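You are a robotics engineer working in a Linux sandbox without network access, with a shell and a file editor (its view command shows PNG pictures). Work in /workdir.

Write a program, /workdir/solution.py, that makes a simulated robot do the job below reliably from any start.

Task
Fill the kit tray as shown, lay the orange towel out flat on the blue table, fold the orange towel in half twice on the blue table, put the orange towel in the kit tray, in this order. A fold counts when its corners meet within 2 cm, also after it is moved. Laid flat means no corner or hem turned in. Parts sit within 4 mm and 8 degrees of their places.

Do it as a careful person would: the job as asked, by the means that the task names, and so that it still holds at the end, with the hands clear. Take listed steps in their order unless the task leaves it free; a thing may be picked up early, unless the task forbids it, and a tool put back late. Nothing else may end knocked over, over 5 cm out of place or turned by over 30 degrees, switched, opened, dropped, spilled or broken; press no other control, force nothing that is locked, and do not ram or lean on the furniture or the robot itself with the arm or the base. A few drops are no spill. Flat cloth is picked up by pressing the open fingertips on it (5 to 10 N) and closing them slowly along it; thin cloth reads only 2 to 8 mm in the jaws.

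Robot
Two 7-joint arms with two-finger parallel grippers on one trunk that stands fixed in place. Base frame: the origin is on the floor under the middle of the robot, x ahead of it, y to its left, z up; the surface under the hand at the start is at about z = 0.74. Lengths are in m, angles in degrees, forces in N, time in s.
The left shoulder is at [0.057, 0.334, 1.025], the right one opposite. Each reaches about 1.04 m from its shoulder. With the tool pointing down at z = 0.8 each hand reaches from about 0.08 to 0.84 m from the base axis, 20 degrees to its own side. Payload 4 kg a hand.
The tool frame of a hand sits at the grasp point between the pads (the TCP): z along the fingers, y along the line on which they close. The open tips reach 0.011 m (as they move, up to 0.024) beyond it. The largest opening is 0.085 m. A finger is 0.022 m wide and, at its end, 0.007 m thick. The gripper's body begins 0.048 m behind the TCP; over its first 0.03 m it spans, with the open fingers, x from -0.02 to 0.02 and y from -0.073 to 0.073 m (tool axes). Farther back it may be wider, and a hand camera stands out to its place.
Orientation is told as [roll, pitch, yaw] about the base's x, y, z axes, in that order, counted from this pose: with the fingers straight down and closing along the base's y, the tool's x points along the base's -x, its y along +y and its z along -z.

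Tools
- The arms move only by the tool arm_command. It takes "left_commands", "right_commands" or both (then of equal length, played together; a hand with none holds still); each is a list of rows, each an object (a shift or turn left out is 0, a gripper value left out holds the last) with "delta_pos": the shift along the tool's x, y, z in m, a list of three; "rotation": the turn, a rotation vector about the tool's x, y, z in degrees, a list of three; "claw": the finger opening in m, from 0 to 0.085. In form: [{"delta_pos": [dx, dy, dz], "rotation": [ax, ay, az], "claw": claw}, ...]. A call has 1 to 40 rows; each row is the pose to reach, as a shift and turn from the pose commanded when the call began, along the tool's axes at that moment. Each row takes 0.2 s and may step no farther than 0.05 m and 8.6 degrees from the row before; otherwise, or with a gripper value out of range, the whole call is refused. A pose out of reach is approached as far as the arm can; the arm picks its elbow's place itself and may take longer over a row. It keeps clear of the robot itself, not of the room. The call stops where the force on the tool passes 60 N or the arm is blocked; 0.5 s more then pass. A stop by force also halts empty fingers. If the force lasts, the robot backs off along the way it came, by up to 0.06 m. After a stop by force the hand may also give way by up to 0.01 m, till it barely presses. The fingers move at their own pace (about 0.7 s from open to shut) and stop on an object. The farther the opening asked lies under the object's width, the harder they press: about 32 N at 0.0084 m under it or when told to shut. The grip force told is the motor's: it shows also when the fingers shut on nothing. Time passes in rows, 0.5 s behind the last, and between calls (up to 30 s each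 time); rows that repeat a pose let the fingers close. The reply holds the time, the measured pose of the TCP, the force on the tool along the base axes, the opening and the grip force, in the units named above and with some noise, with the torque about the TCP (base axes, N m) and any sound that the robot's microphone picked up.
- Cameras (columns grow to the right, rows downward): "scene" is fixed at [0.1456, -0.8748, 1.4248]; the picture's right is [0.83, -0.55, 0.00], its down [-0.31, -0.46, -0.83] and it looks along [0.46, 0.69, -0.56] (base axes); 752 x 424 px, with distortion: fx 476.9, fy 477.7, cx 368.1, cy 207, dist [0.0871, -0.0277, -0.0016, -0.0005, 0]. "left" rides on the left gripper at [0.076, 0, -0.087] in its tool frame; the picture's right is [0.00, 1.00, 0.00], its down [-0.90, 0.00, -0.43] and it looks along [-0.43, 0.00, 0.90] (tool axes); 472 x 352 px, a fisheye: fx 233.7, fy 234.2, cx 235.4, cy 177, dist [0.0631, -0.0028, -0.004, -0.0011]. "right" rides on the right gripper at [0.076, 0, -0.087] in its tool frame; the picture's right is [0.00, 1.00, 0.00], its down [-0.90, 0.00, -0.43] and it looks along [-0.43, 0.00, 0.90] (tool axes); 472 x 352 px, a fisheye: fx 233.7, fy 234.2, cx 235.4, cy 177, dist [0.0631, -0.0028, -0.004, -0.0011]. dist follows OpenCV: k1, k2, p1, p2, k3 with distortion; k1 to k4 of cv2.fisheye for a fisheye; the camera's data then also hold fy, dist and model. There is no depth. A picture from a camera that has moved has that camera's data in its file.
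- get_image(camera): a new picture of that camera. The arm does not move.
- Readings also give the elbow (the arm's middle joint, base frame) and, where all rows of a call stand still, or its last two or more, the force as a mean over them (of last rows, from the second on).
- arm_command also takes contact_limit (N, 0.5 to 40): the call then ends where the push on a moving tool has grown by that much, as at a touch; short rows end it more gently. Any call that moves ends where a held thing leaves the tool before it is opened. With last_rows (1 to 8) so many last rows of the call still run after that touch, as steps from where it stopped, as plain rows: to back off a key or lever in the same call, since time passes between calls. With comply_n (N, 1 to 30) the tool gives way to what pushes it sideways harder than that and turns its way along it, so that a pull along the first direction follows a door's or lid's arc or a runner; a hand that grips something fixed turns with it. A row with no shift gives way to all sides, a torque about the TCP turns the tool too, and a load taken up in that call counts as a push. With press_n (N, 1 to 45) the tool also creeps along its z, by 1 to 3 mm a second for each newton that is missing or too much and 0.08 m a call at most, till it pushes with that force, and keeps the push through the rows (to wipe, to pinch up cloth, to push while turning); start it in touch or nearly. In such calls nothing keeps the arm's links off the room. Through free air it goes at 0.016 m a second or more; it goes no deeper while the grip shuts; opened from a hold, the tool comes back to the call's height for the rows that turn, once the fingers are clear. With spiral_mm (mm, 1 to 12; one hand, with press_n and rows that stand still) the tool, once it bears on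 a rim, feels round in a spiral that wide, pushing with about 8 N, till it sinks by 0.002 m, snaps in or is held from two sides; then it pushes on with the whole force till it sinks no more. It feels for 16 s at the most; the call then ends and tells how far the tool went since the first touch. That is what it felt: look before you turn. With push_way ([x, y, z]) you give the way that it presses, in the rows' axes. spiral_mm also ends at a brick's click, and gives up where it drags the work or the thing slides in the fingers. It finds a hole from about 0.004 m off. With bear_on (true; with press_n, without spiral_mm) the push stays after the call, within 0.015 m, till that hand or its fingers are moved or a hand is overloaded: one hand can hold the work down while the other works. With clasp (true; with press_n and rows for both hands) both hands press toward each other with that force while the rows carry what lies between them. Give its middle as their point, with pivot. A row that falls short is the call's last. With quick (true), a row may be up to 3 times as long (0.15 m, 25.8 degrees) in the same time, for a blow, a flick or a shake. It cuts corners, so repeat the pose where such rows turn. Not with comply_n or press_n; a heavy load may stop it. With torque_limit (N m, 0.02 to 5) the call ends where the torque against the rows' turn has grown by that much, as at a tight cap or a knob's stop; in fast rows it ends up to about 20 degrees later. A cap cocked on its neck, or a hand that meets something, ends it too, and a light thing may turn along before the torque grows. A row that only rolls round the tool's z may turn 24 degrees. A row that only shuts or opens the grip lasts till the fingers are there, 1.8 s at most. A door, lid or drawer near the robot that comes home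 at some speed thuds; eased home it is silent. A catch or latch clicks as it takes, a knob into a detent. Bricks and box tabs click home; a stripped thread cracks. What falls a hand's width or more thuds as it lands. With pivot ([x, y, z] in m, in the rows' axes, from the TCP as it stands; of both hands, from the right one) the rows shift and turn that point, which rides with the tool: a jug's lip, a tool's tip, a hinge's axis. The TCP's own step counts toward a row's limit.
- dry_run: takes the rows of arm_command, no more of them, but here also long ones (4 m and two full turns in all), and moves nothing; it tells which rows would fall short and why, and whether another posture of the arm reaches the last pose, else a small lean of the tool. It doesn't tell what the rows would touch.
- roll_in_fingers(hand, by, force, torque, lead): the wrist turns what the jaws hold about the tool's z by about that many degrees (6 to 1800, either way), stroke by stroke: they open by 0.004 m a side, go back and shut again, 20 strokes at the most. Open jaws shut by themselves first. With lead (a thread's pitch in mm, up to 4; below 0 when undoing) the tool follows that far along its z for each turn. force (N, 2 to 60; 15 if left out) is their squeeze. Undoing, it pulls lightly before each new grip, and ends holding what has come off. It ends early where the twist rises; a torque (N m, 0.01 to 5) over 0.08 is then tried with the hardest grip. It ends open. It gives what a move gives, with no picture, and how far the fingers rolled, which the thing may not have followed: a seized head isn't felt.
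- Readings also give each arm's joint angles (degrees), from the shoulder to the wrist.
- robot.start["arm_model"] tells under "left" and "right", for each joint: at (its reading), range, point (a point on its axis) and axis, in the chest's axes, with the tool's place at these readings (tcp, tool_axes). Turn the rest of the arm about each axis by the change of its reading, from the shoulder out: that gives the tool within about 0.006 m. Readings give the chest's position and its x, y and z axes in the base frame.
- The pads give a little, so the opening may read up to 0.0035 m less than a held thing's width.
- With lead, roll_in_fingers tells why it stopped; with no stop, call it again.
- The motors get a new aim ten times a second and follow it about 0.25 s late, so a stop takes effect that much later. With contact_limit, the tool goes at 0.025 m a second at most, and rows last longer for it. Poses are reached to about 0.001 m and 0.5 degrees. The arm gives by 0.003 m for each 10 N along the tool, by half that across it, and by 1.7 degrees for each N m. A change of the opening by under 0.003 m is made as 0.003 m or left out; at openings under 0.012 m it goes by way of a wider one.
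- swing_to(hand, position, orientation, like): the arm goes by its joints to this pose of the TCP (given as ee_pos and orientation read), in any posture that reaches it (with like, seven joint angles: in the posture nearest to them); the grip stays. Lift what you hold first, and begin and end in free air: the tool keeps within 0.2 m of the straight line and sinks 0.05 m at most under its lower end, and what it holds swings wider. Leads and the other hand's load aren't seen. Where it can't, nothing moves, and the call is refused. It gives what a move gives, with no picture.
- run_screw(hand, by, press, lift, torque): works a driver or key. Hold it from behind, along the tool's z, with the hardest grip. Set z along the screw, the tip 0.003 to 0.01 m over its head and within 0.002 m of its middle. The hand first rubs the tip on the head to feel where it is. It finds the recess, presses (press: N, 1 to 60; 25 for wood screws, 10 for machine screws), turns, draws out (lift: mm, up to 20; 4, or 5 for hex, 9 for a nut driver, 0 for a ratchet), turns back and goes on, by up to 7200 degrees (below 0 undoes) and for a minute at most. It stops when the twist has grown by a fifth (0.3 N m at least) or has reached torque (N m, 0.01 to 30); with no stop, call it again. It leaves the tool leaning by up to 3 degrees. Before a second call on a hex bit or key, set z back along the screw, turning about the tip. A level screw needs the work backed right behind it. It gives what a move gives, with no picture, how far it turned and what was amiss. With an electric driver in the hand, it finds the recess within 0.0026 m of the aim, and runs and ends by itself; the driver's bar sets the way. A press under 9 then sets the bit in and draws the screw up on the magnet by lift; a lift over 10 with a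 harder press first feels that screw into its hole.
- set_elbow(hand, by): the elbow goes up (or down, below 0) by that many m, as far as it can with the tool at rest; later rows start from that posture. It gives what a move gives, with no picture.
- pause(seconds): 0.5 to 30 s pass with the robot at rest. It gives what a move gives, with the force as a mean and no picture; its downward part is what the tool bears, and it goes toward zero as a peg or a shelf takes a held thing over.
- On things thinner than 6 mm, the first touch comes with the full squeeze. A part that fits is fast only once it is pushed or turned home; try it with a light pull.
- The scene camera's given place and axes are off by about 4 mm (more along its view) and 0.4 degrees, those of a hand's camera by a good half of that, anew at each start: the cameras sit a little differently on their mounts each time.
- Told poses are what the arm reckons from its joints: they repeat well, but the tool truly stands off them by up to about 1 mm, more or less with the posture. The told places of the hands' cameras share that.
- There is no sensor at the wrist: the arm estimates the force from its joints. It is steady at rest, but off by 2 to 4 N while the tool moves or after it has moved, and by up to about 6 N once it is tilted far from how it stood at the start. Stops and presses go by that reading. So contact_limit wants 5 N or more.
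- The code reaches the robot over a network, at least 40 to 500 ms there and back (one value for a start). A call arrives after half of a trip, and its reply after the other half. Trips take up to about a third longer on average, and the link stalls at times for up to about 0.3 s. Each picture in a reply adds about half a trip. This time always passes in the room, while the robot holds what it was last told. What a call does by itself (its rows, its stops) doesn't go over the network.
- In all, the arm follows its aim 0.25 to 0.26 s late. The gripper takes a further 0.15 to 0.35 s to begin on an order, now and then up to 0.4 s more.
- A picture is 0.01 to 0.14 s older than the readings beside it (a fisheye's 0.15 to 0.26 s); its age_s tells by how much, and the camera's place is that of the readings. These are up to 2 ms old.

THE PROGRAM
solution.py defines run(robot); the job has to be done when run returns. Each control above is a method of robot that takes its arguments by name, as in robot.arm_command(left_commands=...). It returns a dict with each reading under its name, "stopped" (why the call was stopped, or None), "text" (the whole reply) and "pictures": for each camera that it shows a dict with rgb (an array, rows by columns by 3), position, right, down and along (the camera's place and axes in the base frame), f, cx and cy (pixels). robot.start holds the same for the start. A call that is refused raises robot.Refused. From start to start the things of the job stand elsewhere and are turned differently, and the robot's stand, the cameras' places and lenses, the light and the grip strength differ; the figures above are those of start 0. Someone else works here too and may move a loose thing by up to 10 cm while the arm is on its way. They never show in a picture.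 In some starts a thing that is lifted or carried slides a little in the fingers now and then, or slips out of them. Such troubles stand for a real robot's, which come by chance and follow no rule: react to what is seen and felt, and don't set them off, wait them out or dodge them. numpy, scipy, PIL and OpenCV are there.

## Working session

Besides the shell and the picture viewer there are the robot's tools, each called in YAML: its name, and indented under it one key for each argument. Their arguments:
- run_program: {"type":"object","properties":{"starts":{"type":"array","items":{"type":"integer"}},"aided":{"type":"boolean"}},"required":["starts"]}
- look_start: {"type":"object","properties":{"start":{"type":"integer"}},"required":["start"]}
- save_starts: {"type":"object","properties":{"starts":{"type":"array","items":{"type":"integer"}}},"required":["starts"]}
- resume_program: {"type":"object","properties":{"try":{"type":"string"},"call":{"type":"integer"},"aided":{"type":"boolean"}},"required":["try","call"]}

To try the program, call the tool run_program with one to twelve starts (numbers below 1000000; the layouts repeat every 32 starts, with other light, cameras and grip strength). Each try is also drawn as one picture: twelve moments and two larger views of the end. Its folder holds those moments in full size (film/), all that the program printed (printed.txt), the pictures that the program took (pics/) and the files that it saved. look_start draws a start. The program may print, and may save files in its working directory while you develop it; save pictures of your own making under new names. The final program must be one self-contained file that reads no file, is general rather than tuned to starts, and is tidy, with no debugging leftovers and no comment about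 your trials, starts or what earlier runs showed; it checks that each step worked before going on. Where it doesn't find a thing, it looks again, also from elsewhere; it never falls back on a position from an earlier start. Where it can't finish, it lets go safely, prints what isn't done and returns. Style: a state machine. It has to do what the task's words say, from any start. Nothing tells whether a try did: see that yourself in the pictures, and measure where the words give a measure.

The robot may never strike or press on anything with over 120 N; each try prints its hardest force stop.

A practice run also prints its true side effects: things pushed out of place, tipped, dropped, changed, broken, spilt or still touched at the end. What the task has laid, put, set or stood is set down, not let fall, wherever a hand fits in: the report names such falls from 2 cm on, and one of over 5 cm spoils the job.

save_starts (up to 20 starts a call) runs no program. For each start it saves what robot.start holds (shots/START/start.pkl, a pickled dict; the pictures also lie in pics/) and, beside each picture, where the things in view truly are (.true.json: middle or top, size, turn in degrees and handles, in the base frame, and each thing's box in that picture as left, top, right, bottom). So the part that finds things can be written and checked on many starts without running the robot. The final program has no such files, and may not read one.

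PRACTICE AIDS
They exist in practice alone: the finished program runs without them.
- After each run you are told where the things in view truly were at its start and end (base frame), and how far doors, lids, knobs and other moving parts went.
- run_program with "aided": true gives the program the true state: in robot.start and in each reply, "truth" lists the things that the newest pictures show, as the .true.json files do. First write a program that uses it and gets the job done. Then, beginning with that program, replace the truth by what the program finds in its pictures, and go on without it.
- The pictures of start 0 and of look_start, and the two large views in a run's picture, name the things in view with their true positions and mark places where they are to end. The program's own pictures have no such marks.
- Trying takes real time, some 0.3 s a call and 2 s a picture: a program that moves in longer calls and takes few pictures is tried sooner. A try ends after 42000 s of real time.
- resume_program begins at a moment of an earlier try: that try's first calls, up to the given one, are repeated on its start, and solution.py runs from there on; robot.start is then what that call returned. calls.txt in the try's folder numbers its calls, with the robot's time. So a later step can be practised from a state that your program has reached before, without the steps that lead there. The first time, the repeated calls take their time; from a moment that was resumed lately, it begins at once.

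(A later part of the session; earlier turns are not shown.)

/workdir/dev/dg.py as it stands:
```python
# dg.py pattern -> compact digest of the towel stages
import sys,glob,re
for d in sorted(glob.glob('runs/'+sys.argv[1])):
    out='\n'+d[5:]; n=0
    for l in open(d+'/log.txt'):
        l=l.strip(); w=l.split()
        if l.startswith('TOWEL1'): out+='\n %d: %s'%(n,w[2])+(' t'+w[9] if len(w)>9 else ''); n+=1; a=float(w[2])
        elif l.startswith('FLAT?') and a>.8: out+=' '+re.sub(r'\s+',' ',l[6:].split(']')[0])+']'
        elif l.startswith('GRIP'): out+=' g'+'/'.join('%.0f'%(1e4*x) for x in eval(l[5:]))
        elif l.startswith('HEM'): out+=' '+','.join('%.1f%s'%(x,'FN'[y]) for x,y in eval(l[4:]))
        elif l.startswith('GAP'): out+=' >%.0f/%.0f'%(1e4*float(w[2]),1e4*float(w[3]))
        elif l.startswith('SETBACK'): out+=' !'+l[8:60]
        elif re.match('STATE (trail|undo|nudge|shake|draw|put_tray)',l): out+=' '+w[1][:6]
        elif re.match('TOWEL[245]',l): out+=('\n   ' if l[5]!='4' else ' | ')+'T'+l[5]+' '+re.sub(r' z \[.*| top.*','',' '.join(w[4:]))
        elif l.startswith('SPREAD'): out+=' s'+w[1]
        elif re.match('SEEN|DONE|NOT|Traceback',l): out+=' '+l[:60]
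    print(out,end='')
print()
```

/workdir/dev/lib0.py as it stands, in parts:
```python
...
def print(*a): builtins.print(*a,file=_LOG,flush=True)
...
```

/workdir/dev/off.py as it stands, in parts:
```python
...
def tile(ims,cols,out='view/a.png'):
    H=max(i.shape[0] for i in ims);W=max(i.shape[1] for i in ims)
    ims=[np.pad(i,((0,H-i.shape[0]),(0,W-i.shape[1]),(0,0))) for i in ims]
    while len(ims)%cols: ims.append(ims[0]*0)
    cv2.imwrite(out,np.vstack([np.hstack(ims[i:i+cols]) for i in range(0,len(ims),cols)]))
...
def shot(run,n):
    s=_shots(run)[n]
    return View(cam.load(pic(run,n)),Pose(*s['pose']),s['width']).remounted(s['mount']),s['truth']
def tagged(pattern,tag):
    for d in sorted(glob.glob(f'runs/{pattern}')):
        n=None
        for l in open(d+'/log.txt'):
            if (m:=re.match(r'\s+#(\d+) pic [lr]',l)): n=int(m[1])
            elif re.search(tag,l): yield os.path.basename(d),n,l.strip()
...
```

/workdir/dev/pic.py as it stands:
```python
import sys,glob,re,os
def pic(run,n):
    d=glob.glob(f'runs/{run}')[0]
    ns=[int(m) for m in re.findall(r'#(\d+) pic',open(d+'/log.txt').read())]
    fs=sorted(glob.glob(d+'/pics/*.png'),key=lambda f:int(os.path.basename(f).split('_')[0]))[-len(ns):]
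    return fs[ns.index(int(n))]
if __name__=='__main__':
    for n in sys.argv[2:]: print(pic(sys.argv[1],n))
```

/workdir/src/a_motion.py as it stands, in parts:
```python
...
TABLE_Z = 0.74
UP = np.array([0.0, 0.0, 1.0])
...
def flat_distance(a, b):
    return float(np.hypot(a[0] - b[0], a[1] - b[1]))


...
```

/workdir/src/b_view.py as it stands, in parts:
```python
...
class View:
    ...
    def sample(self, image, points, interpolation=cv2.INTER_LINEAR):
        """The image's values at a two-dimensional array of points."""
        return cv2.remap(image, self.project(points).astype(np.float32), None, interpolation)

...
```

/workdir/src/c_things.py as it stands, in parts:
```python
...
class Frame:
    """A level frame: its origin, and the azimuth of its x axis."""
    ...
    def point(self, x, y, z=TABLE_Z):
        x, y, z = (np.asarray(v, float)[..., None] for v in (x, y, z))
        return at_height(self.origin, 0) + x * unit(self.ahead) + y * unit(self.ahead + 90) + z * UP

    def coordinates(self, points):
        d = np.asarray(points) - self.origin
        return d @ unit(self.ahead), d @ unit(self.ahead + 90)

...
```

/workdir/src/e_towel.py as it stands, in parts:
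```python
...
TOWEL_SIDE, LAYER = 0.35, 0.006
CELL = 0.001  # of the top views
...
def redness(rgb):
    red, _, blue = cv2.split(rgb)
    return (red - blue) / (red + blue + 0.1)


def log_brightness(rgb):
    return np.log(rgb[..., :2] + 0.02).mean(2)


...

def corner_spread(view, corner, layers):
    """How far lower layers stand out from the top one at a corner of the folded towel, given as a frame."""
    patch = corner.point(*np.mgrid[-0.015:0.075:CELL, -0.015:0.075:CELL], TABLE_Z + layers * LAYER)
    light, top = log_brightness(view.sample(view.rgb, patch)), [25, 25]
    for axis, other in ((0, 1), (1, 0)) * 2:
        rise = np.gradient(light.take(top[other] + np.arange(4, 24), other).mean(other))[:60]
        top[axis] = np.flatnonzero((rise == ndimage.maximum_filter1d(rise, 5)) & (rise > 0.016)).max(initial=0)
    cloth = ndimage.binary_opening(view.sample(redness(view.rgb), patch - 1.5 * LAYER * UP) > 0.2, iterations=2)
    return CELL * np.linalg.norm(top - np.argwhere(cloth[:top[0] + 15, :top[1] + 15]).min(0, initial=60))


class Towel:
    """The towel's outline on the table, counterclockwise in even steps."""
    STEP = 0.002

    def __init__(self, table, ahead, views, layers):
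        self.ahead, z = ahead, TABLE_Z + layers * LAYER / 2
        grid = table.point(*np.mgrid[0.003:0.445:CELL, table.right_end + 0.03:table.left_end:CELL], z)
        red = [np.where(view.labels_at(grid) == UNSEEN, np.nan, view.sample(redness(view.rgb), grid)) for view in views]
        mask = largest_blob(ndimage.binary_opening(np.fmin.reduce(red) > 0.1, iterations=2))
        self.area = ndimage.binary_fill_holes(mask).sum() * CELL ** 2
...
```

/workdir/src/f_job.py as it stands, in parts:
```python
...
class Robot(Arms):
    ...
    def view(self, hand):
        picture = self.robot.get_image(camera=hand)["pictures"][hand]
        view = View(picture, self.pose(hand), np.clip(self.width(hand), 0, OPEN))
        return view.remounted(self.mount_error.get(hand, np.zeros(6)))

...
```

run_program:
  starts: [159,160,161,163,164,165,166,167,168,169,834,866]
  aided: true

```text
start 159: the program ran to its end; ended at 780 s after 323 calls; force stops 0; side effects: none; picture: runs/073_start159/film.png
truly, at the start (base frame, m): gloss bottle middle [0.482, 0.274, 0.798], turned -113.0 degrees; rain repellent bottle middle [0.544, 0.25, 0.783], turned -94.0 degrees; scent vial middle [0.67, 0.206, 0.773], turned 12.0 degrees; wax pot middle [0.44, 0.11, 0.764], turned -68.0 degrees; applicator block middle [0.566, 0.393, 0.766], turned 18.0 degrees; orange towel middle [0.643, -0.006, 0.76], its own corners [[0.689, 0.038, 0.743], [0.708, -0.099, 0.745], [0.626, -0.136, 0.757], [0.574, 0.157, 0.743]], 35% lying open; blue table top [0.744, -0.16, 0.74], turned -90.0 degrees; kit tray top [0.545, -0.495, 0.744], turned -90.0 degrees; kit tray middle [0.58, -0.495, 0.756], turned -90.0 degrees
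truly, at the end (base frame, m): gloss bottle middle [0.703, -0.399, 0.806], turned -172.0 degrees; rain repellent bottle middle [0.703, -0.446, 0.791], turned -50.0 degrees; scent vial middle [0.703, -0.487, 0.781], turned -136.0 degrees; wax pot middle [0.703, -0.539, 0.772], turned -173.0 degrees; applicator block middle [0.703, -0.596, 0.774], turned -90.0 degrees; orange towel middle [0.543, -0.485, 0.756], its own corners [[0.623, -0.552, 0.765], [0.625, -0.545, 0.747], [0.629, -0.561, 0.747], [0.632, -0.56, 0.753]], 26% lying open; blue table top [0.744, -0.16, 0.74], turned -90.0 degrees; kit tray top [0.545, -0.495, 0.744], turned -90.0 degrees; folded t-shirt middle [0.615, 0.828, 0.769], turned -89.0 degrees; folded t-shirt middle [0.611, 0.818, 0.749], turned -91.0 degrees; wheel nut middle [0.49, -1.1, 0.755], turned -90.0 degrees
Done: the tray is filled, and the towel lies folded in it.

start 160: the program ran to its end; ended at 720 s after 337 calls; force stops 0; side effects: none; picture: runs/073_start160/film.png
truly, at the start (base frame, m): gloss bottle middle [0.771, 0.319, 0.798], turned 16.0 degrees; rain repellent bottle middle [0.522, 0.451, 0.783], turned 104.0 degrees; scent vial middle [0.456, -0.041, 0.773], turned 102.0 degrees; wax pot middle [0.582, 0.357, 0.764], turned 113.0 degrees; applicator block middle [0.687, 0.208, 0.766], turned -104.0 degrees; orange towel middle [0.661, 0.061, 0.76], its own corners [[0.711, 0.133, 0.743], [0.746, -0.009, 0.748], [0.653, -0.071, 0.743], [0.568, 0.214, 0.743]], 36% lying open; blue table top [0.744, -0.11, 0.74], turned -90.0 degrees; kit tray top [0.545, -0.445, 0.744], turned -90.0 degrees
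truly, at the end (base frame, m): gloss bottle middle [0.705, -0.348, 0.806], turned -63.0 degrees; rain repellent bottle middle [0.705, -0.397, 0.791], turned -79.0 degrees; scent vial middle [0.706, -0.439, 0.781], turned -17.0 degrees; wax pot middle [0.706, -0.49, 0.772], turned -22.0 degrees; applicator block middle [0.707, -0.547, 0.774], turned 90.0 degrees; orange towel middle [0.546, -0.436, 0.756], its own corners [[0.624, -0.502, 0.769], [0.629, -0.512, 0.747], [0.634, -0.505, 0.749], [0.625, -0.512, 0.757]], 26% lying open; blue table top [0.744, -0.11, 0.74], turned -90.0 degrees; kit tray top [0.549, -0.447, 0.744], turned -90.0 degrees; wheel nut middle [0.49, -1.05, 0.755], turned -90.0 degrees; wheel nut middle [0.585, -1.04, 0.755], turned -90.0 degrees
Done: the tray is filled, and the towel lies folded in it.

start 161: the program ran to its end; ended at 828 s after 326 calls; force stops 0; side effects: none; picture: runs/073_start161/film.png
truly, at the start (base frame, m): gloss bottle middle [0.679, 0.176, 0.798], turned -85.0 degrees; rain repellent bottle middle [0.47, 0.203, 0.783], turned 141.0 degrees; scent vial middle [0.654, 0.234, 0.773], turned 0.0 degrees; wax pot middle [0.427, 0.044, 0.764], turned -146.0 degrees; applicator block middle [0.468, 0.277, 0.766], turned 45.0 degrees; orange towel middle [0.589, 0.009, 0.759], its own corners [[0.638, 0.081, 0.744], [0.676, -0.061, 0.744], [0.561, -0.133, 0.752], [0.501, 0.169, 0.743]], 37% lying open; blue table top [0.744, -0.16, 0.74], turned -90.0 degrees; kit tray top [0.545, -0.495, 0.744], turned -90.0 degrees; kit tray middle [0.58, -0.495, 0.756], turned -90.0 degrees
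truly, at the end (base frame, m): gloss bottle middle [0.703, -0.4, 0.806], turned -145.0 degrees; rain repellent bottle middle [0.702, -0.449, 0.791], turned 5.0 degrees; scent vial middle [0.701, -0.49, 0.781], turned -143.0 degrees; wax pot middle [0.701, -0.54, 0.772], turned 109.0 degrees; applicator block middle [0.702, -0.597, 0.774], turned -90.0 degrees; orange towel middle [0.546, -0.483, 0.756], its own corners [[0.621, -0.559, 0.765], [0.622, -0.552, 0.747], [0.624, -0.565, 0.747], [0.623, -0.567, 0.752]], 26% lying open; blue table top [0.744, -0.16, 0.74], turned -90.0 degrees; kit tray top [0.545, -0.496, 0.744], turned -90.0 degrees; folded t-shirt middle [0.615, 0.828, 0.769], turned -89.0 degrees; folded t-shirt middle [0.611, 0.818, 0.749], turned -91.0 degrees; wheel nut middle [0.49, -1.1, 0.755], turned -90.0 degrees
Setback in pick_part: the applicator block has moved
Done: the tray is filled, and the towel lies folded in it.

start 163: the program ran to its end; ended at 1234 s after 497 calls; force stops 0; side effects: none; picture: runs/073_start163/film.png
truly, at the start (base frame, m): gloss bottle middle [0.447, 0.126, 0.798], turned 71.0 degrees; rain repellent bottle middle [0.419, 0.006, 0.783], turned 79.0 degrees; scent vial middle [0.717, 0.179, 0.773], turned -66.0 degrees; wax pot middle [0.499, 0.312, 0.764], turned 93.0 degrees; applicator block middle [0.456, 0.218, 0.766], turned -31.0 degrees; orange towel middle [0.59, 0.073, 0.76], its own corners [[0.64, 0.145, 0.743], [0.676, 0.006, 0.746], [0.58, -0.06, 0.743], [0.502, 0.189, 0.743]], 35% lying open; blue table top [0.744, -0.11, 0.74], turned -90.0 degrees; kit tray top [0.545, -0.445, 0.744], turned -90.0 degrees; kit tray middle [0.58, -0.445, 0.756], turned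 -90.0 degrees
truly, at the end (base frame, m): gloss bottle middle [0.708, -0.353, 0.806], turned 25.0 degrees; rain repellent bottle middle [0.705, -0.402, 0.791], turned -58.0 degrees; scent vial middle [0.706, -0.442, 0.781], turned -23.0 degrees; wax pot middle [0.703, -0.495, 0.772], turned 79.0 degrees; applicator block middle [0.704, -0.55, 0.774], turned -91.0 degrees; orange towel middle [0.546, -0.442, 0.756], its own corners [[0.632, -0.515, 0.757], [0.632, -0.515, 0.751], [0.633, -0.509, 0.747], [0.634, -0.501, 0.765]], 26% lying open; blue table top [0.744, -0.11, 0.74], turned -90.0 degrees; kit tray top [0.548, -0.448, 0.744], turned -91.0 degrees; folded t-shirt middle [0.615, 0.878, 0.769], turned -89.0 degrees; folded t-shirt middle [0.611, 0.868, 0.749], turned -91.0 degrees; wheel nut middle [0.49, -1.05, 0.755], turned -90.0 degrees; wheel nut middle [0.585, -1.04, 0.755], turned -90.0 degrees
Setback in pick_towel_up: the fingers missed a layer of the towel
Setback in spread_towel: a move ended early (stopped in row 12 (right hand): the held thing left the tool; the commanded pose is now the measured one)
Done: the tray is filled, and the towel lies folded in it.

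start 164: the program ran to its end; ended at 853 s after 374 calls; force stops 0; side effects: none; picture: runs/073_start164/film.png
truly, at the start (base frame, m): gloss bottle middle [0.597, 0.397, 0.798], turned 3.0 degrees; rain repellent bottle middle [0.498, 0.238, 0.783], turned 148.0 degrees; scent vial middle [0.601, 0.303, 0.773], turned 68.0 degrees; wax pot middle [0.727, 0.473, 0.764], turned 43.0 degrees; applicator block middle [0.527, 0.39, 0.766], turned 10.0 degrees; orange towel middle [0.73, 0.123, 0.76], its own corners [[0.767, 0.205, 0.743], [0.826, 0.071, 0.745], [0.745, -0.007, 0.743], [0.608, 0.215, 0.743]], 34% lying open; blue table top [0.794, -0.06, 0.74], turned -90.0 degrees; kit tray top [0.595, -0.395, 0.744], turned -90.0 degrees
truly, at the end (base frame, m): gloss bottle middle [0.762, -0.314, 0.806], turned -67.0 degrees; rain repellent bottle middle [0.759, -0.361, 0.791], turned 159.0 degrees; scent vial middle [0.756, -0.403, 0.781], turned 71.0 degrees; wax pot middle [0.752, -0.454, 0.772], turned -100.0 degrees; applicator block middle [0.749, -0.511, 0.774], turned -93.0 degrees; orange towel middle [0.601, -0.382, 0.757], its own corners [[0.66, -0.471, 0.764], [0.655, -0.466, 0.747], [0.656, -0.479, 0.747], [0.655, -0.485, 0.75]], 26% lying open; blue table top [0.794, -0.06, 0.74], turned -90.0 degrees; kit tray top [0.599, -0.401, 0.744], turned -93.0 degrees; wheel nut middle [0.54, -1.0, 0.755], turned -90.0 degrees; folded t-shirt middle [0.665, 0.928, 0.769], turned -89.0 degrees; folded t-shirt middle [0.661, 0.918, 0.749], turned -91.0 degrees; wheel nut middle [0.635, -0.99, 0.755], turned -90.0 degrees
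Done: the tray is filled, and the towel lies folded in it.

start 165: the program ran to its end; ended at 810 s after 367 calls; force stops 0; side effects: none; picture: runs/073_start165/film.png
truly, at the start (base frame, m): gloss bottle middle [0.48, 0.34, 0.798], turned 25.0 degrees; rain repellent bottle middle [0.743, 0.313, 0.783], turned 75.0 degrees; scent vial middle [0.49, 0.25, 0.773], turned -20.0 degrees; wax pot middle [0.689, 0.423, 0.764], turned -15.0 degrees; applicator block middle [0.74, 0.513, 0.766], turned 105.0 degrees; orange towel middle [0.692, 0.166, 0.76], its own corners [[0.737, 0.238, 0.743], [0.777, 0.097, 0.747], [0.676, 0.033, 0.743], [0.599, 0.279, 0.743]], 35% lying open; blue table top [0.794, -0.01, 0.74], turned -90.0 degrees; kit tray top [0.595, -0.345, 0.744], turned -90.0 degrees; kit tray middle [0.63, -0.345, 0.756], turned -90.0 degrees
truly, at the end (base frame, m): gloss bottle middle [0.752, -0.248, 0.806], turned -33.0 degrees; rain repellent bottle middle [0.752, -0.294, 0.791], turned 85.0 degrees; scent vial middle [0.753, -0.336, 0.781], turned -4.0 degrees; wax pot middle [0.753, -0.389, 0.772], turned -158.0 degrees; applicator block middle [0.754, -0.445, 0.774], turned -90.0 degrees; orange towel middle [0.597, -0.341, 0.756], its own corners [[0.68, -0.402, 0.764], [0.674, -0.415, 0.747], [0.678, -0.418, 0.751], [0.682, -0.417, 0.764]], 26% lying open; blue table top [0.794, -0.01, 0.74], turned -90.0 degrees; kit tray top [0.595, -0.345, 0.744], turned -90.0 degrees; wheel nut middle [0.54, -0.95, 0.755], turned -90.0 degrees; wheel nut middle [0.635, -0.94, 0.755], turned -90.0 degrees; folded t-shirt middle [0.661, 0.968, 0.749], turned -91.0 degrees
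Setback in carry_part: a move ended early (stopped in row 32 (right hand): the held thing left the tool; the commanded pose is now the measured one)
Done: the tray is filled, and the towel lies folded in it.

start 166: the program ran to its end; ended at 790 s after 345 calls; force stops 0; side effects: none; picture: runs/073_start166/film.png
truly, at the start (base frame, m): gloss bottle middle [0.622, 0.216, 0.798], turned -87.0 degrees; rain repellent bottle middle [0.456, 0.188, 0.783], turned 14.0 degrees; scent vial middle [0.698, 0.316, 0.773], turned -123.0 degrees; wax pot middle [0.479, 0.0, 0.764], turned -100.0 degrees; applicator block middle [0.493, 0.34, 0.766], turned -6.0 degrees; orange towel middle [0.682, -0.016, 0.759], its own corners [[0.718, 0.059, 0.743], [0.77, -0.082, 0.743], [0.681, -0.147, 0.743], [0.583, 0.133, 0.743]], 36% lying open; blue table top [0.794, -0.16, 0.74], turned -90.0 degrees; kit tray top [0.595, -0.495, 0.744], turned -90.0 degrees; kit tray middle [0.63, -0.495, 0.756], turned -90.0 degrees
truly, at the end (base frame, m): gloss bottle middle [0.754, -0.4, 0.806], turned -124.0 degrees; rain repellent bottle middle [0.754, -0.447, 0.791], turned 15.0 degrees; scent vial middle [0.755, -0.489, 0.781], turned 87.0 degrees; wax pot middle [0.754, -0.54, 0.772], turned 170.0 degrees; applicator block middle [0.754, -0.598, 0.774], turned -90.0 degrees; orange towel middle [0.595, -0.498, 0.756], its own corners [[0.683, -0.555, 0.769], [0.682, -0.56, 0.747], [0.684, -0.568, 0.749], [0.687, -0.569, 0.757]], 26% lying open; blue table top [0.794, -0.16, 0.74], turned -90.0 degrees; kit tray top [0.597, -0.498, 0.744], turned -90.0 degrees; folded t-shirt middle [0.665, 0.828, 0.769], turned -89.0 degrees; folded t-shirt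 middle [0.661, 0.818, 0.749], turned -91.0 degrees
Setback in pick_part: the wax pot has moved
Done: the tray is filled, and the towel lies folded in it.

start 167: the program ran to its end; ended at 965 s after 408 calls; force stops 0; side effects: none; picture: runs/073_start167/film.png
truly, at the start (base frame, m): gloss bottle middle [0.492, 0.543, 0.798], turned 161.0 degrees; rain repellent bottle middle [0.408, 0.286, 0.783], turned -151.0 degrees; scent vial middle [0.593, 0.424, 0.773], turned -108.0 degrees; wax pot middle [0.502, 0.434, 0.764], turned -179.0 degrees; applicator block middle [0.453, 0.138, 0.766], turned -88.0 degrees; orange towel middle [0.667, 0.198, 0.76], its own corners [[0.713, 0.27, 0.743], [0.752, 0.132, 0.746], [0.66, 0.066, 0.743], [0.574, 0.352, 0.743]], 36% lying open; blue table top [0.744, -0.01, 0.74], turned -90.0 degrees; kit tray top [0.545, -0.345, 0.744], turned -90.0 degrees
truly, at the end (base frame, m): gloss bottle middle [0.701, -0.247, 0.806], turned 85.0 degrees; rain repellent bottle middle [0.702, -0.295, 0.791], turned -136.0 degrees; scent vial middle [0.702, -0.337, 0.781], turned 64.0 degrees; wax pot middle [0.702, -0.388, 0.772], turned 50.0 degrees; applicator block middle [0.702, -0.445, 0.774], turned 90.0 degrees; orange towel middle [0.543, -0.334, 0.756], its own corners [[0.625, -0.406, 0.768], [0.621, -0.404, 0.747], [0.622, -0.413, 0.748], [0.622, -0.416, 0.753]], 26% lying open; blue table top [0.744, -0.01, 0.74], turned -90.0 degrees; kit tray top [0.545, -0.345, 0.744], turned -90.0 degrees; wheel nut middle [0.49, -0.95, 0.755], turned -90.0 degrees; wheel nut middle [0.585, -0.94, 0.755], turned -90.0 degrees; folded t-shirt middle [0.615, 0.978, 0.769], turned -89.0 degrees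; folded t-shirt middle [0.611, 0.968, 0.749], turned -91.0 degrees
Setback in carry_part: a move ended early (stopped in row 15 (left hand): the held thing left the tool; the commanded pose is now the measured one)
Setback in carry_part: a move ended early (stopped in row 16 (right hand): the held thing left the tool; the commanded pose is now the measured one)
Done: the tray is filled, and the towel lies folded in it.

start 168: the program ran to its end; ended at 756 s after 347 calls; force stops 0; side effects: none; picture: runs/073_start168/film.png
truly, at the start (base frame, m): gloss bottle middle [0.502, 0.279, 0.798], turned 49.0 degrees; rain repellent bottle middle [0.43, 0.351, 0.783], turned 128.0 degrees; scent vial middle [0.435, -0.001, 0.773], turned -130.0 degrees; wax pot middle [0.428, 0.185, 0.764], turned 45.0 degrees; applicator block middle [0.713, 0.226, 0.766], turned -174.0 degrees; orange towel middle [0.647, 0.055, 0.76], its own corners [[0.697, 0.145, 0.745], [0.744, 0.004, 0.743], [0.683, -0.071, 0.743], [0.518, 0.176, 0.743]], 35% lying open; blue table top [0.744, -0.11, 0.74], turned -90.0 degrees; kit tray top [0.545, -0.445, 0.744], turned -90.0 degrees; kit tray middle [0.58, -0.445, 0.756], turned -90.0 degrees
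truly, at the end (base frame, m): gloss bottle middle [0.703, -0.348, 0.806], turned -11.0 degrees; rain repellent bottle middle [0.703, -0.395, 0.791], turned 162.0 degrees; scent vial middle [0.703, -0.438, 0.781], turned 95.0 degrees; wax pot middle [0.703, -0.489, 0.772], turned -68.0 degrees; applicator block middle [0.702, -0.545, 0.774], turned 90.0 degrees; orange towel middle [0.537, -0.433, 0.756], its own corners [[0.619, -0.501, 0.766], [0.617, -0.496, 0.747], [0.621, -0.508, 0.747], [0.626, -0.507, 0.755]], 26% lying open; blue table top [0.744, -0.11, 0.74], turned -90.0 degrees; kit tray top [0.546, -0.445, 0.744], turned -90.0 degrees; wheel nut middle [0.49, -1.05, 0.755], turned -90.0 degrees; wheel nut middle [0.585, -1.04, 0.755], turned -90.0 degrees
Setback in insert_part: the wax pot does not go into its pocket
Setback in survey: the wax pot is not in sight
Done: the tray is filled, and the towel lies folded in it.

start 169: the program ran to its end; ended at 920 s after 419 calls; force stops 0; side effects: none; picture: runs/073_start169/film.png
truly, at the start (base frame, m): gloss bottle middle [0.555, 0.437, 0.798], turned -23.0 degrees; rain repellent bottle middle [0.452, 0.219, 0.783], turned -95.0 degrees; scent vial middle [0.448, 0.323, 0.773], turned 136.0 degrees; wax pot middle [0.416, 0.028, 0.764], turned 95.0 degrees; applicator block middle [0.647, 0.226, 0.766], turned -175.0 degrees; orange towel middle [0.628, 0.051, 0.76], its own corners [[0.67, 0.138, 0.744], [0.726, 0.0, 0.744], [0.638, -0.09, 0.758], [0.52, 0.183, 0.743]], 35% lying open; blue table top [0.744, -0.11, 0.74], turned -90.0 degrees; kit tray top [0.545, -0.445, 0.744], turned -90.0 degrees
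truly, at the end (base frame, m): gloss bottle middle [0.708, -0.351, 0.806], turned -114.0 degrees; rain repellent bottle middle [0.709, -0.4, 0.791], turned 114.0 degrees; scent vial middle [0.708, -0.441, 0.781], turned 167.0 degrees; wax pot middle [0.708, -0.493, 0.772], turned -11.0 degrees; applicator block middle [0.706, -0.548, 0.774], turned -90.0 degrees; orange towel middle [0.551, -0.438, 0.756], its own corners [[0.633, -0.509, 0.765], [0.63, -0.505, 0.747], [0.63, -0.518, 0.747], [0.633, -0.518, 0.752]], 26% lying open; blue table top [0.744, -0.11, 0.74], turned -90.0 degrees; kit tray top [0.551, -0.447, 0.744], turned -90.0 degrees; wheel nut middle [0.49, -1.05, 0.755], turned -90.0 degrees; wheel nut middle [0.585, -1.04, 0.755], turned -90.0 degrees
Setback in insert_part: the applicator block does not go into its pocket
Setback in carry_part: a move ended early (stopped in row 10 (right hand): the held thing left the tool; the commanded pose is now the measured one)
Done: the tray is filled, and the towel lies folded in it.

start 834: the program ran to its end; ended at 786 s after 366 calls; force stops 0; side effects: none; picture: runs/073_start834/film.png
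truly, at the start (base frame, m): gloss bottle middle [0.215, 0.9, 0.798], turned 161.0 degrees; rain repellent bottle middle [0.469, 0.489, 0.783], turned -78.0 degrees; scent vial middle [0.322, 0.701, 0.773], turned 36.0 degrees; wax pot middle [0.195, 0.57, 0.764], turned -96.0 degrees; applicator block middle [0.245, 0.761, 0.766], turned 176.0 degrees; orange towel middle [0.495, 0.636, 0.76], its own corners [[0.462, 0.721, 0.743], [0.599, 0.671, 0.746], [0.599, 0.555, 0.743], [0.325, 0.64, 0.743]], 34% lying open; blue table top [0.674, 0.59, 0.74], turned -45.0 degrees; kit tray top [0.771, 0.212, 0.744], turned -45.0 degrees
truly, at the end (base frame, m): gloss bottle middle [0.811, 0.39, 0.806], turned 89.0 degrees; rain repellent bottle middle [0.846, 0.357, 0.791], turned -134.0 degrees; scent vial middle [0.876, 0.328, 0.781], turned -67.0 degrees; wax pot middle [0.912, 0.292, 0.772], turned -94.0 degrees; applicator block middle [0.953, 0.253, 0.774], turned 135.0 degrees; orange towel middle [0.754, 0.213, 0.758], its own corners [[0.872, 0.221, 0.759], [0.862, 0.231, 0.763], [0.852, 0.218, 0.747], [0.867, 0.21, 0.751]], 26% lying open; blue table top [0.674, 0.59, 0.74], turned -45.0 degrees; kit tray top [0.771, 0.21, 0.744], turned -44.0 degrees
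Done: the tray is filled, and the towel lies folded in it.

start 866: the program ran to its end; ended at 798 s after 368 calls; force stops 0; side effects: none; picture: runs/073_start866/film.png
truly, at the start (base frame, m): gloss bottle middle [0.215, 0.9, 0.798], turned 161.0 degrees; rain repellent bottle middle [0.469, 0.489, 0.783], turned -78.0 degrees; scent vial middle [0.322, 0.701, 0.773], turned 36.0 degrees; wax pot middle [0.195, 0.57, 0.764], turned -96.0 degrees; applicator block middle [0.245, 0.761, 0.766], turned 176.0 degrees; orange towel middle [0.495, 0.636, 0.76], its own corners [[0.462, 0.721, 0.743], [0.599, 0.671, 0.746], [0.599, 0.555, 0.743], [0.325, 0.64, 0.743]], 34% lying open; blue table top [0.674, 0.59, 0.74], turned -45.0 degrees; kit tray top [0.771, 0.212, 0.744], turned -45.0 degrees
truly, at the end (base frame, m): gloss bottle middle [0.81, 0.391, 0.806], turned 87.0 degrees; rain repellent bottle middle [0.844, 0.357, 0.791], turned -152.0 degrees; scent vial middle [0.873, 0.328, 0.781], turned -69.0 degrees; wax pot middle [0.91, 0.292, 0.772], turned -124.0 degrees; applicator block middle [0.948, 0.253, 0.774], turned 135.0 degrees; orange towel middle [0.752, 0.222, 0.757], its own corners [[0.856, 0.208, 0.767], [0.855, 0.212, 0.747], [0.863, 0.205, 0.747], [0.864, 0.209, 0.753]], 26% lying open; blue table top [0.674, 0.59, 0.74], turned -45.0 degrees; kit tray top [0.768, 0.211, 0.744], turned -45.0 degrees
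Setback in pick_part: the wax pot has moved
Setback in pick_towel_up: the fingers missed a layer of the towel
Done: the tray is filled, and the towel lies folded in it.
```

```bash
cd /workdir; python3 dev/dg.py "073_*" | cut -c1-190
```

```text
073_start159 !V0
 0: 0.32 t75 5.6N g43/29 >40/23
 1: 0.96 t10 [338 331 336 336] g40/32
   T2 358 175 L (5 -16) R (-1 -4) s1.0 s11.0 g124 | T4 175 173 (5 -12) (4 -14) (5 -10) MAX 15 s16.2 g108
   T5 188 176 (8 -9) (5 -9) (3 7) MAX 17 s16.6
073_start160 !V0
 0: 0.35 t76 4.0N,10.0F g40/29 >40/25
 1: 0.96 t9 [341 330 341 342] g40/29
   T2 358 176 L (-2 -14) R (3 6) s5.0 s9.1 g130 | T4 180 183 (-1 -8) (5 -10) (0 -17) MAX 17 s19.0 g119
   T5 181 184 (1 -10) (10 -3) (5 -10) MAX 11 s19.2
073_start161 !V0 !the applicator block has moved
 0: 0.34 t78 5.4N,9.4F g60/27 >60/24
 1: 0.96 t10 [339 331 339 340] g60/27
   T2 358 175 L (3 -20) R (-3 -3) s1.4 s14.1 g77 | T4 174 173 (4 -11) (3 -10) (6 -8) MAX 12 s12.0 g124
   T5 186 178 (2 -8) (3 -6) (1 7) MAX 15 s10.0
073_start163 !V0
 0: 0.34 t75 4.4N,9.0F,10.9F g43/29 >43/29
 1: 0.99 t10 [341 338 343 344] g41/29
   T2 364 176 L (5 -16) R (-3 -3) s1.4 s12.0 g125 | T4 180 175 ROUGH (9 -13) (12 -11) (14 -7) MAX 16 shake_ g61 trail_
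 2: 0.29 t44 3.4N,6.0N,9.1F g87/49 g0 !the fingers missed a layer of the towel
 3: 0.29 t44 4.0N,7.3N,9.2F g41/55 >32/52
 4: 0.51 t20 2.3N,5.1F,6.0N g49/49 >43/43
 5: 0.51 t20 4.5F,7.4F,9.2F g43/29 >43/29
 6: 0.48 t27  g43 trail_
 7: 0.40 t40 7.7N,8.3N,9.2F g35/23 !a move ended early (stopped in row 12 (right hand):  trail_
 8: 0.31 t38 9.9F g35/35 >32/35
 9: 0.80 t22 1.2N,2.6N,5.8F g32/32 >29/29
 10: 0.98 t14 [341 337 345 344] g32/29
   T2 358 176 L (-0 -8) R (-3 2) s2.0 s6.1 g99 | T4 185 179 (-3 -15) (-2 -16) (1 -19) MAX 19 s17.0 g113
   T5 189 184 (-3 -14) (-3 -14) (-2 -8) MAX 14 s16.0
073_start164 !V0
 0: 0.34 t76 3.4N,8.3F,10.2F g60/29 >56/23
 1: 0.95 t30 [334 314 343 342] 1.4N,1.6N,3.2F g29/40 >29/40
 2: 0.99 t9 [345 343 341 338] g40/32
   T2 356 178 L (-3 -9) R (1 -3) s0.0 s7.1 g108 | T4 183 177 (-4 -20) (-1 -15) (-3 -12) MAX 20 s20.0 g96
   T5 195 184 (-1 -15) (-2 -9) (-6 4) MAX 19 s17.0
073_start165 !V0 !a move ended early (stopped in row 32 (right hand): 
 0: 0.34 t73 3.8N,8.5F,10.2F g53/28 >47/25
 1: 0.97 t13 [345 339 339 342] g43/28
   T2 360 177 L (4 -11) R (1 2) s1.0 s9.1 g105 | T4 181 177 (1 -13) (0 -14) (-1 -16) MAX 16 s17.3 g127
   T5 185 180 (1 -15) (-3 -16) (-7 -13) MAX 16 s17.0
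073_start166 !V0 !the wax pot has moved
 0: 0.35 t76 3.6N,8.6N,8.7F g39/28 >39/23
 1: 0.96 t12 [341 332 339 344] g39/28
   T2 362 176 L (2 -15) R (-1 -1) s1.4 s10.0 g108 | T4 180 176 (4 -12) (0 -13) (3 -12) MAX 13 s16.3 g124
   T5 183 182 (2 -14) (-1 -13) (-2 -5) MAX 15 s18.0
073_start167 !V0 !a move ended early (stopped in row 15 (left hand): t !a move ended early (stopped in row 16 (right hand): 
 0: 0.35 t75 3.3N,9.3F g44/29 >44/29
 1: 0.97 t13 [344 334 341 342] g44/32
   T2 360 176 L (-1 -13) R (-2 -1) s0.0 s9.1 g112 | T4 181 180 (1 -13) (1 -11) (3 -11) MAX 13 s14.0 g123
   T5 191 184 (-3 -10) (-3 -7) (-4 2) MAX 12 s13.0
073_start168 !V0 !the wax pot does not go into its pocket !the wax pot is not in sight
 0: 0.34 t76 5.0N,10.9F g40/29 >40/25
 1: 0.97 t13 [342 332 339 344] g68/29
   T2 359 178 L (6 -17) R (-1 -1) s1.0 s13.0 g84 | T4 177 178 (6 -8) (2 -12) (3 -10) MAX 12 s15.2 g108
   T5 190 183 (7 -6) (2 -7) (-2 5) MAX 14 s15.8
073_start169 !V0 !the applicator block does not go into its pocket !a move ended early (stopped in row 10 (right hand): 
 0: 0.34 t78 4.1N,9.0F,9.7F g45/24 >45/24
 1: 0.95 t19 [338 321 341 344] 1.7N,1.8N,3.2F g40/29 >40/29
 2: 0.99 t9 [343 340 341 344] g40/29
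   T2 362 177 L (-2 -17) R (-1 -3) s0.0 s11.0 g83 | T4 181 177 (2 -12) (-1 -13) (-0 -10) MAX 13 s13.0 g120
   T5 191 185 (-0 -9) (-3 -9) (-3 4) MAX 13 s12.0
073_start834 !V0 draw_t draw_t put_tr put_tr put_tr
 0: 0.33 t75 6.1F,7.2N
 1: 0.39 t52 6.5N
 2: 0.51 t46 4.4N,4.5N,6.0N g32/50 >29/47
 3: 0.98 t9 [339 337 337 342] g32/47
   T2 364 174 L (3 -16) R (-7 -4) s4.5 s14.0 g83 | T4 181 176 (1 -9) (-1 -11) (3 -3) MAX 11 s12.0 | T4 181 175 (2 -11) (-2 -12) (2 -5) MAX 12 s12.0 g112
   T5 190 182 (-2 -14) (-13 -17) (-16 -0) MAX 22 s13.0
073_start866 !V0 draw_t !the wax pot has moved put_tr put_tr
 0: 0.34 t75 5.9F,7.1N,8.6N
 1: 0.42 t51 1.2N,6.7N,6.8N g43/0 !the fingers missed a layer of the towel
 2: 0.46 t52 1.5N,4.7F,6.5N g43/33 >40/26
 3: 0.98 t9 [344 332 340 342] g43/33
   T2 361 180 L (7 -15) R (-2 -3) s1.4 s13.0 g89 | T4 184 177 (4 -13) (-0 -8) (2 -5) MAX 13 s15.5 | T4 184 177 (2 -14) (-2 -10) (1 -6) MAX 14 s15.3 g125
   T5 194 185 (7 -4) (4 -7) (2 4) MAX 11 s14.4
```

```bash
cd /workdir && cat > dev/spr.py <<'E'
exec(open('dev/off.py').read())
log=lambda *a:None
def closeups(*pats):
    for pat in pats:
        for run,n,l in tagged(pat,'^SPREAD'):
            w=l.split(); v,T=shot(run,n); f=Frame(np.array([float(w[4]),float(w[5]),0]),float(w[6])); L=int(w[2])
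            c=np.array([[*f.coordinates(q),q[2]-.74] for q in np.array(T['orange towel']['own_corners'])]); c=c[np.hypot(c[:,0],c[:,1])<.1]; c=c[np.argsort(-c[:,2])]
            yield dict(name='%s T%d%s'%(run[9:],L,'RL'[int(w[3])-2]*(L==2)),v=v,f=f,L=L,c=c,max=1e3*max(flat_distance(a,b) for a in c for b in c),vis=1e3*np.linalg.norm(c[0,:2]-c[:,:2].min(0)))
E
cat > /tmp/p5.py <<'E'
exec(open('dev/spr.py').read())
ims=[]
for p in closeups('073_start1*'):
    if p['name'][-1]=='R' or p['name'][:3] in ('167','169'): continue
    cell=.00035; x,y=np.mgrid[-.008:.048:cell,-.008:.048:cell]; v=p['v']
    s=log_brightness(v.sample(v.rgb,p['f'].point(x,y,.74+p['c'][0,2])))
    im=np.uint8(np.clip(190+400*(s-np.median(s[120:,120:])),0,255)); im=cv2.cvtColor(im,cv2.COLOR_GRAY2BGR)
    for i,q in enumerate(p['c']): cv2.circle(im,(int((q[1]+.008)/cell),int((q[0]+.008)/cell)),2,(0,200,0) if i else (0,0,255),-1)
    cv2.putText(im,p['name'],(80,150),0,.4,(0,0,0)); ims.append(im)
tile(ims[:27],9)
E
rm -f view/a.png; python3 /tmp/p5.py
```

```text
(no output)
```

View /workdir/view/a.png

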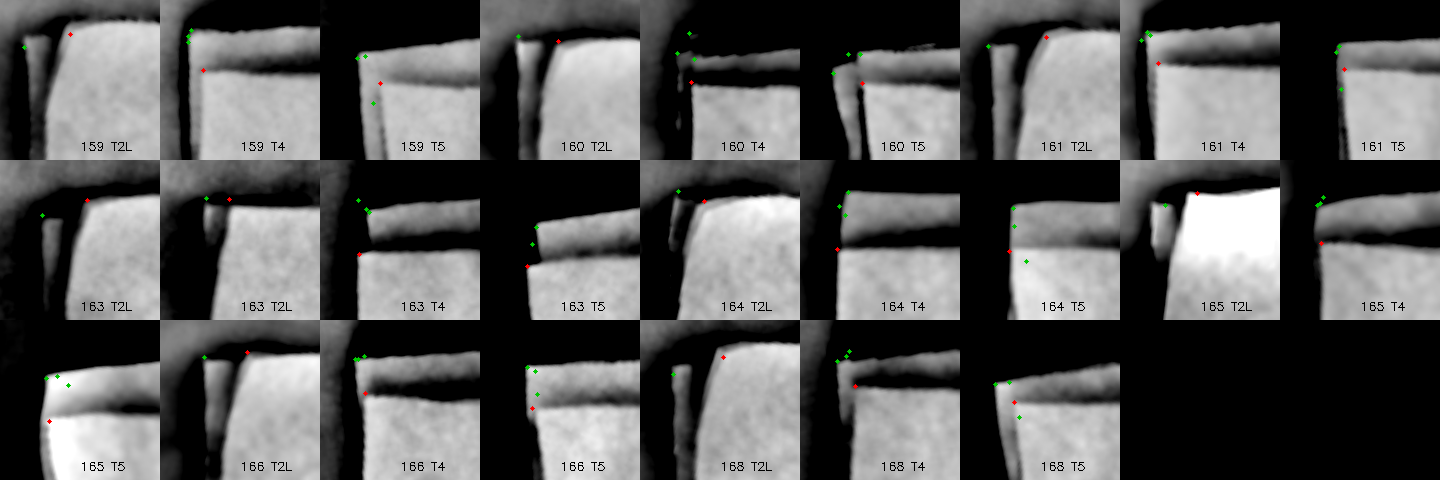

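```bash
cd /workdir && cat > /tmp/p6.py <<'E'
exec(open('dev/spr.py').read())
P=list(closeups('073_*'))
def cs(view,corner,layers,wins,beyond,thr,dz):
    patch = corner.point(*np.mgrid[-0.015:0.075:CELL, -0.015:0.075:CELL], TABLE_Z + layers * LAYER)
    light, top = log_brightness(view.sample(view.rgb, patch)), [25, 25]
    for (axis, other),w in zip(((0, 1), (1, 0)) * 3,wins):
        rise = np.gradient(light.take(top[other] + np.arange(*w), other).mean(other))[:60]
        top[axis] = np.flatnonzero((rise == ndimage.maximum_filter1d(rise, 5)) & (rise > 0.018)).max(initial=0)
    cloth = ndimage.binary_opening(view.sample(redness(view.rgb), patch - dz * LAYER * UP) > thr, iterations=1)
    return np.linalg.norm(top - np.argwhere(cloth[:top[0] + beyond, :top[1] + beyond]).min(0, initial=60)),np.array(top)-15
W=[(4,24)]*2+[(2,7)]*2
for args in [(W,b,t,dz) for b in (6,12) for t in (.2,.35) for dz in (0,1.5)]:
    o=''
    for tag in ('T2L','T4','T5'):
        S=[p for p in P if p['name'].endswith(tag)]; r=[cs(p['v'],p['f'],p['L'],*args) for p in S]
        e=np.array([x[0]-(p['vis'] if tag=='T5' else p['max']) for x,p in zip(r,S)]); t=np.array([x[1]-1e3*p['c'][0,:2] for x,p in zip(r,S)])
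        o+=' %s %.1f+-%.1f top%s'%(tag,e.mean(),e.std(),t.mean(0).round(1))
    print(args[1:],o)
E
python3 /tmp/p6.py
```

```text
(6, 0.2, 0)  T2L -3.3+-3.6 top[ 0.9 -1.5] T4 2.6+-7.0 top[0.6 1.3] T5 3.8+-7.1 top[-0.7  2.2]
(6, 0.2, 1.5)  T2L -3.9+-4.0 top[ 0.9 -1.5] T4 2.6+-7.0 top[0.6 1.3] T5 3.7+-7.0 top[-0.7  2.2]
(6, 0.35, 0)  T2L -1.2+-11.9 top[ 0.9 -1.5] T4 1.6+-7.2 top[0.6 1.3] T5 2.6+-7.1 top[-0.7  2.2]
(6, 0.35, 1.5)  T2L -1.8+-12.2 top[ 0.9 -1.5] T4 1.3+-7.1 top[0.6 1.3] T5 2.5+-6.9 top[-0.7  2.2]
(12, 0.2, 0)  T2L -1.7+-1.9 top[ 0.9 -1.5] T4 3.4+-6.8 top[0.6 1.3] T5 4.4+-7.0 top[-0.7  2.2]
(12, 0.2, 1.5)  T2L -2.1+-1.7 top[ 0.9 -1.5] T4 3.1+-6.9 top[0.6 1.3] T5 4.5+-6.7 top[-0.7  2.2]
(12, 0.35, 0)  T2L -2.7+-1.8 top[ 0.9 -1.5] T4 2.4+-6.9 top[0.6 1.3] T5 3.5+-6.8 top[-0.7  2.2]
(12, 0.35, 1.5)  T2L -3.1+-1.6 top[ 0.9 -1.5] T4 2.3+-6.8 top[0.6 1.3] T5 3.3+-6.7 top[-0.7  2.2]
```

```bash
cd /workdir && cat > /tmp/p6.py <<'E'
exec(open('dev/spr.py').read())
P=list(closeups('073_*'))
def cs(view,corner,layers,win,beyond,thr,dz):
    patch = corner.point(*np.mgrid[-0.015:0.075:CELL, -0.015:0.075:CELL], TABLE_Z + layers * LAYER)
    light, top = log_brightness(view.sample(view.rgb, patch)), [25, 25]
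    def rise(axis,a,b): return np.gradient(light.take(top[1-axis] + np.arange(a,b), 1-axis).mean(1-axis))[:60]
    for axis in (0,1,0):
        r=rise(axis,4,24); top[axis] = np.flatnonzero((r == ndimage.maximum_filter1d(r, 5)) & (r > 0.018)).max(initial=3)
    for axis in (0,1):
        top[axis]+=rise(axis,*win)[top[axis]-2:top[axis]+7].argmax()-2
    cloth = ndimage.binary_opening(view.sample(redness(view.rgb), patch - dz * LAYER * UP) > thr, iterations=1)
    return np.linalg.norm(top - np.argwhere(cloth[:top[0] + beyond, :top[1] + beyond]).min(0, initial=60)),np.array(top)-15
for args in [(w,b,t,dz) for w in ((1,5),(2,7)) for b in (9,12) for t in (.2,.3) for dz in (0,)]:
    o=''
    for tag in ('T2R','T2L','T4','T5'):
        S=[p for p in P if p['name'].endswith(tag)]; r=[cs(p['v'],p['f'],p['L'],*args) for p in S]
        e=np.array([x[0]-(p['vis'] if tag in ('T5','T2R') else p['max']) for x,p in zip(r,S)]); t=np.array([x[1]-1e3*p['c'][0,:2] for x,p in zip(r,S)])
        o+=' %s %.1f+-%.1f top%s'%(tag,e.mean(),e.std(),t.mean(0).round(1))
        if args==((1,5),9,.2,0): print(tag,[(round(x[0]),round(p['vis']),round(p['max'])) for x,p in zip(r,S)])
    print(args,o)
E
python3 /tmp/p6.py
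```

```text
T2R [(1, 1, 4), (6, 6, 7), (1, 3, 4), (1, 3, 4), (2, 4, 4), (1, 0, 3), (2, 2, 2), (1, 1, 1), (0, 2, 2), (0, 1, 1), (0, 1, 3), (6, 7, 8), (1, 2, 4)]
T2L [(12, 16, 17), (13, 14, 14), (16, 20, 20), (15, 16, 17), (7, 8, 8), (9, 9, 9), (10, 11, 12), (12, 15, 15), (11, 13, 13), (14, 17, 18), (15, 17, 17), (15, 16, 16), (13, 15, 17)]
T4 [(16, 15, 15), (18, 18, 17), (12, 13, 12), (17, 19, 19), (21, 20, 20), (17, 16, 16), (14, 13, 13), (14, 13, 13), (15, 14, 12), (13, 13, 13), (11, 11, 11), (11, 12, 12), (14, 13, 13), (15, 14, 14)]
T5 [(15, 13, 17), (17, 14, 11), (10, 9, 15), (16, 14, 14), (16, 15, 19), (15, 16, 16), (18, 15, 15), (14, 10, 12), (14, 10, 14), (12, 9, 13), (13, 17, 22), (12, 10, 11)]
((1, 5), 9, 0.2, 0)  T2R -0.8+-1.0 top[-0.8 -1.1] T2L -2.4+-1.4 top[ 0.4 -1.6] T4 0.5+-1.0 top[-0.3 -1.2] T5 1.9+-2.2 top[-0.8 -1. ]
((1, 5), 9, 0.3, 0)  T2R -0.8+-1.5 top[-0.8 -1.1] T2L -3.1+-1.5 top[ 0.4 -1.6] T4 -0.1+-1.2 top[-0.3 -1.2] T5 1.1+-2.4 top[-0.8 -1. ]
((1, 5), 12, 0.2, 0)  T2R -0.5+-1.2 top[-0.8 -1.1] T2L -2.2+-1.5 top[ 0.4 -1.6] T4 0.7+-1.0 top[-0.3 -1.2] T5 2.3+-2.1 top[-0.8 -1. ]
((1, 5), 12, 0.3, 0)  T2R -0.8+-1.3 top[-0.8 -1.1] T2L -2.8+-1.3 top[ 0.4 -1.6] T4 0.3+-1.2 top[-0.3 -1.2] T5 1.7+-2.1 top[-0.8 -1. ]
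((2, 7), 9, 0.2, 0)  T2R -1.0+-0.8 top[-1.1 -1.2] T2L -2.7+-1.5 top[-0.9 -1.6] T4 0.4+-1.0 top[-0.4 -1.1] T5 1.9+-2.2 top[-0.7 -0.9]
((2, 7), 9, 0.3, 0)  T2R -0.7+-1.5 top[-1.1 -1.2] T2L -3.2+-1.6 top[-0.9 -1.6] T4 -0.3+-1.2 top[-0.4 -1.1] T5 1.2+-2.3 top[-0.7 -0.9]
((2, 7), 12, 0.2, 0)  T2R -0.7+-1.1 top[-1.1 -1.2] T2L -2.3+-1.6 top[-0.9 -1.6] T4 0.7+-1.1 top[-0.4 -1.1] T5 2.3+-2.1 top[-0.7 -0.9]
((2, 7), 12, 0.3, 0)  T2R -0.9+-1.2 top[-1.1 -1.2] T2L -2.9+-1.2 top[-0.9 -1.6] T4 0.2+-1.2 top[-0.4 -1.1] T5 1.8+-2.1 top[-0.7 -0.9]
```

```bash
cd /workdir && cat > /tmp/e.py <<'E'
s=open('src/e_towel.py').read()
a=s.index('def corner_spread'); b=s.index('class Towel:')
s=s[:a]+'''def corner_spread(view, corner, layers):
    """How far lower layers stand out from the top one at a corner of the folded towel, given as a frame."""
    patch = corner.point(*np.mgrid[-0.015:0.075:CELL, -0.015:0.075:CELL], TABLE_Z + layers * LAYER)
    rgb = view.sample(view.rgb, patch)
    light, top = log_brightness(rgb), [25, 25]

    def rise(axis, start, end):
        """The brightness gain along one axis, in a strip that far from the top layer's corner."""
        return np.gradient(light.take(top[1 - axis] + np.arange(start, end), 1 - axis).mean(1 - axis))[:60]

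    for axis in (0, 1, 0):
        steps = rise(axis, 4, 24)
        top[axis] = np.flatnonzero((steps == ndimage.maximum_filter1d(steps, 5)) & (steps > 0.018)).max(initial=2)
    for axis in (0, 1):
        top[axis] += rise(axis, 1, 5)[top[axis] - 2:top[axis] + 7].argmax() - 2
    cloth = np.argwhere(ndimage.binary_opening(redness(rgb) > 0.2)[:top[0] + 9, :top[1] + 9])
    return CELL * np.linalg.norm(top - cloth.min(0, initial=len(patch)))


'''+s[b:]
open('src/e_towel.py','w').write(s)
E
python3 /tmp/e.py; cat dev/pk4.py; rm -f view/a.png; python3 dev/pk4.py 5 '073_*'
```

```text
# pk4.py tag run... -> small top views of the packet
exec(open('dev/off.py').read())
ims=[]; tag=sys.argv[1]; cell=float(os.environ.get('CELL',.0018))
for run in [os.path.basename(d) for a in sys.argv[2:] for d in sorted(glob.glob('runs/'+a))]:
  for r,n,l in tagged(run,'^TOWEL'+tag):
    v,T=shot(run,n); t=T['orange towel']; f=Frame(at_height(t['centre'],0),0)
    x,y=np.mgrid[.125:-.125:-cell,.125:-.125:-cell]
    im=v.sample(bgr(v),f.point(x,y,.76)).copy()
    cv2.putText(im,run[9:],(2,12),0,.45,(0,0,0)); ims.append(im)
tile(ims,min(int(os.environ.get('COLS',12)),len(ims)))
```

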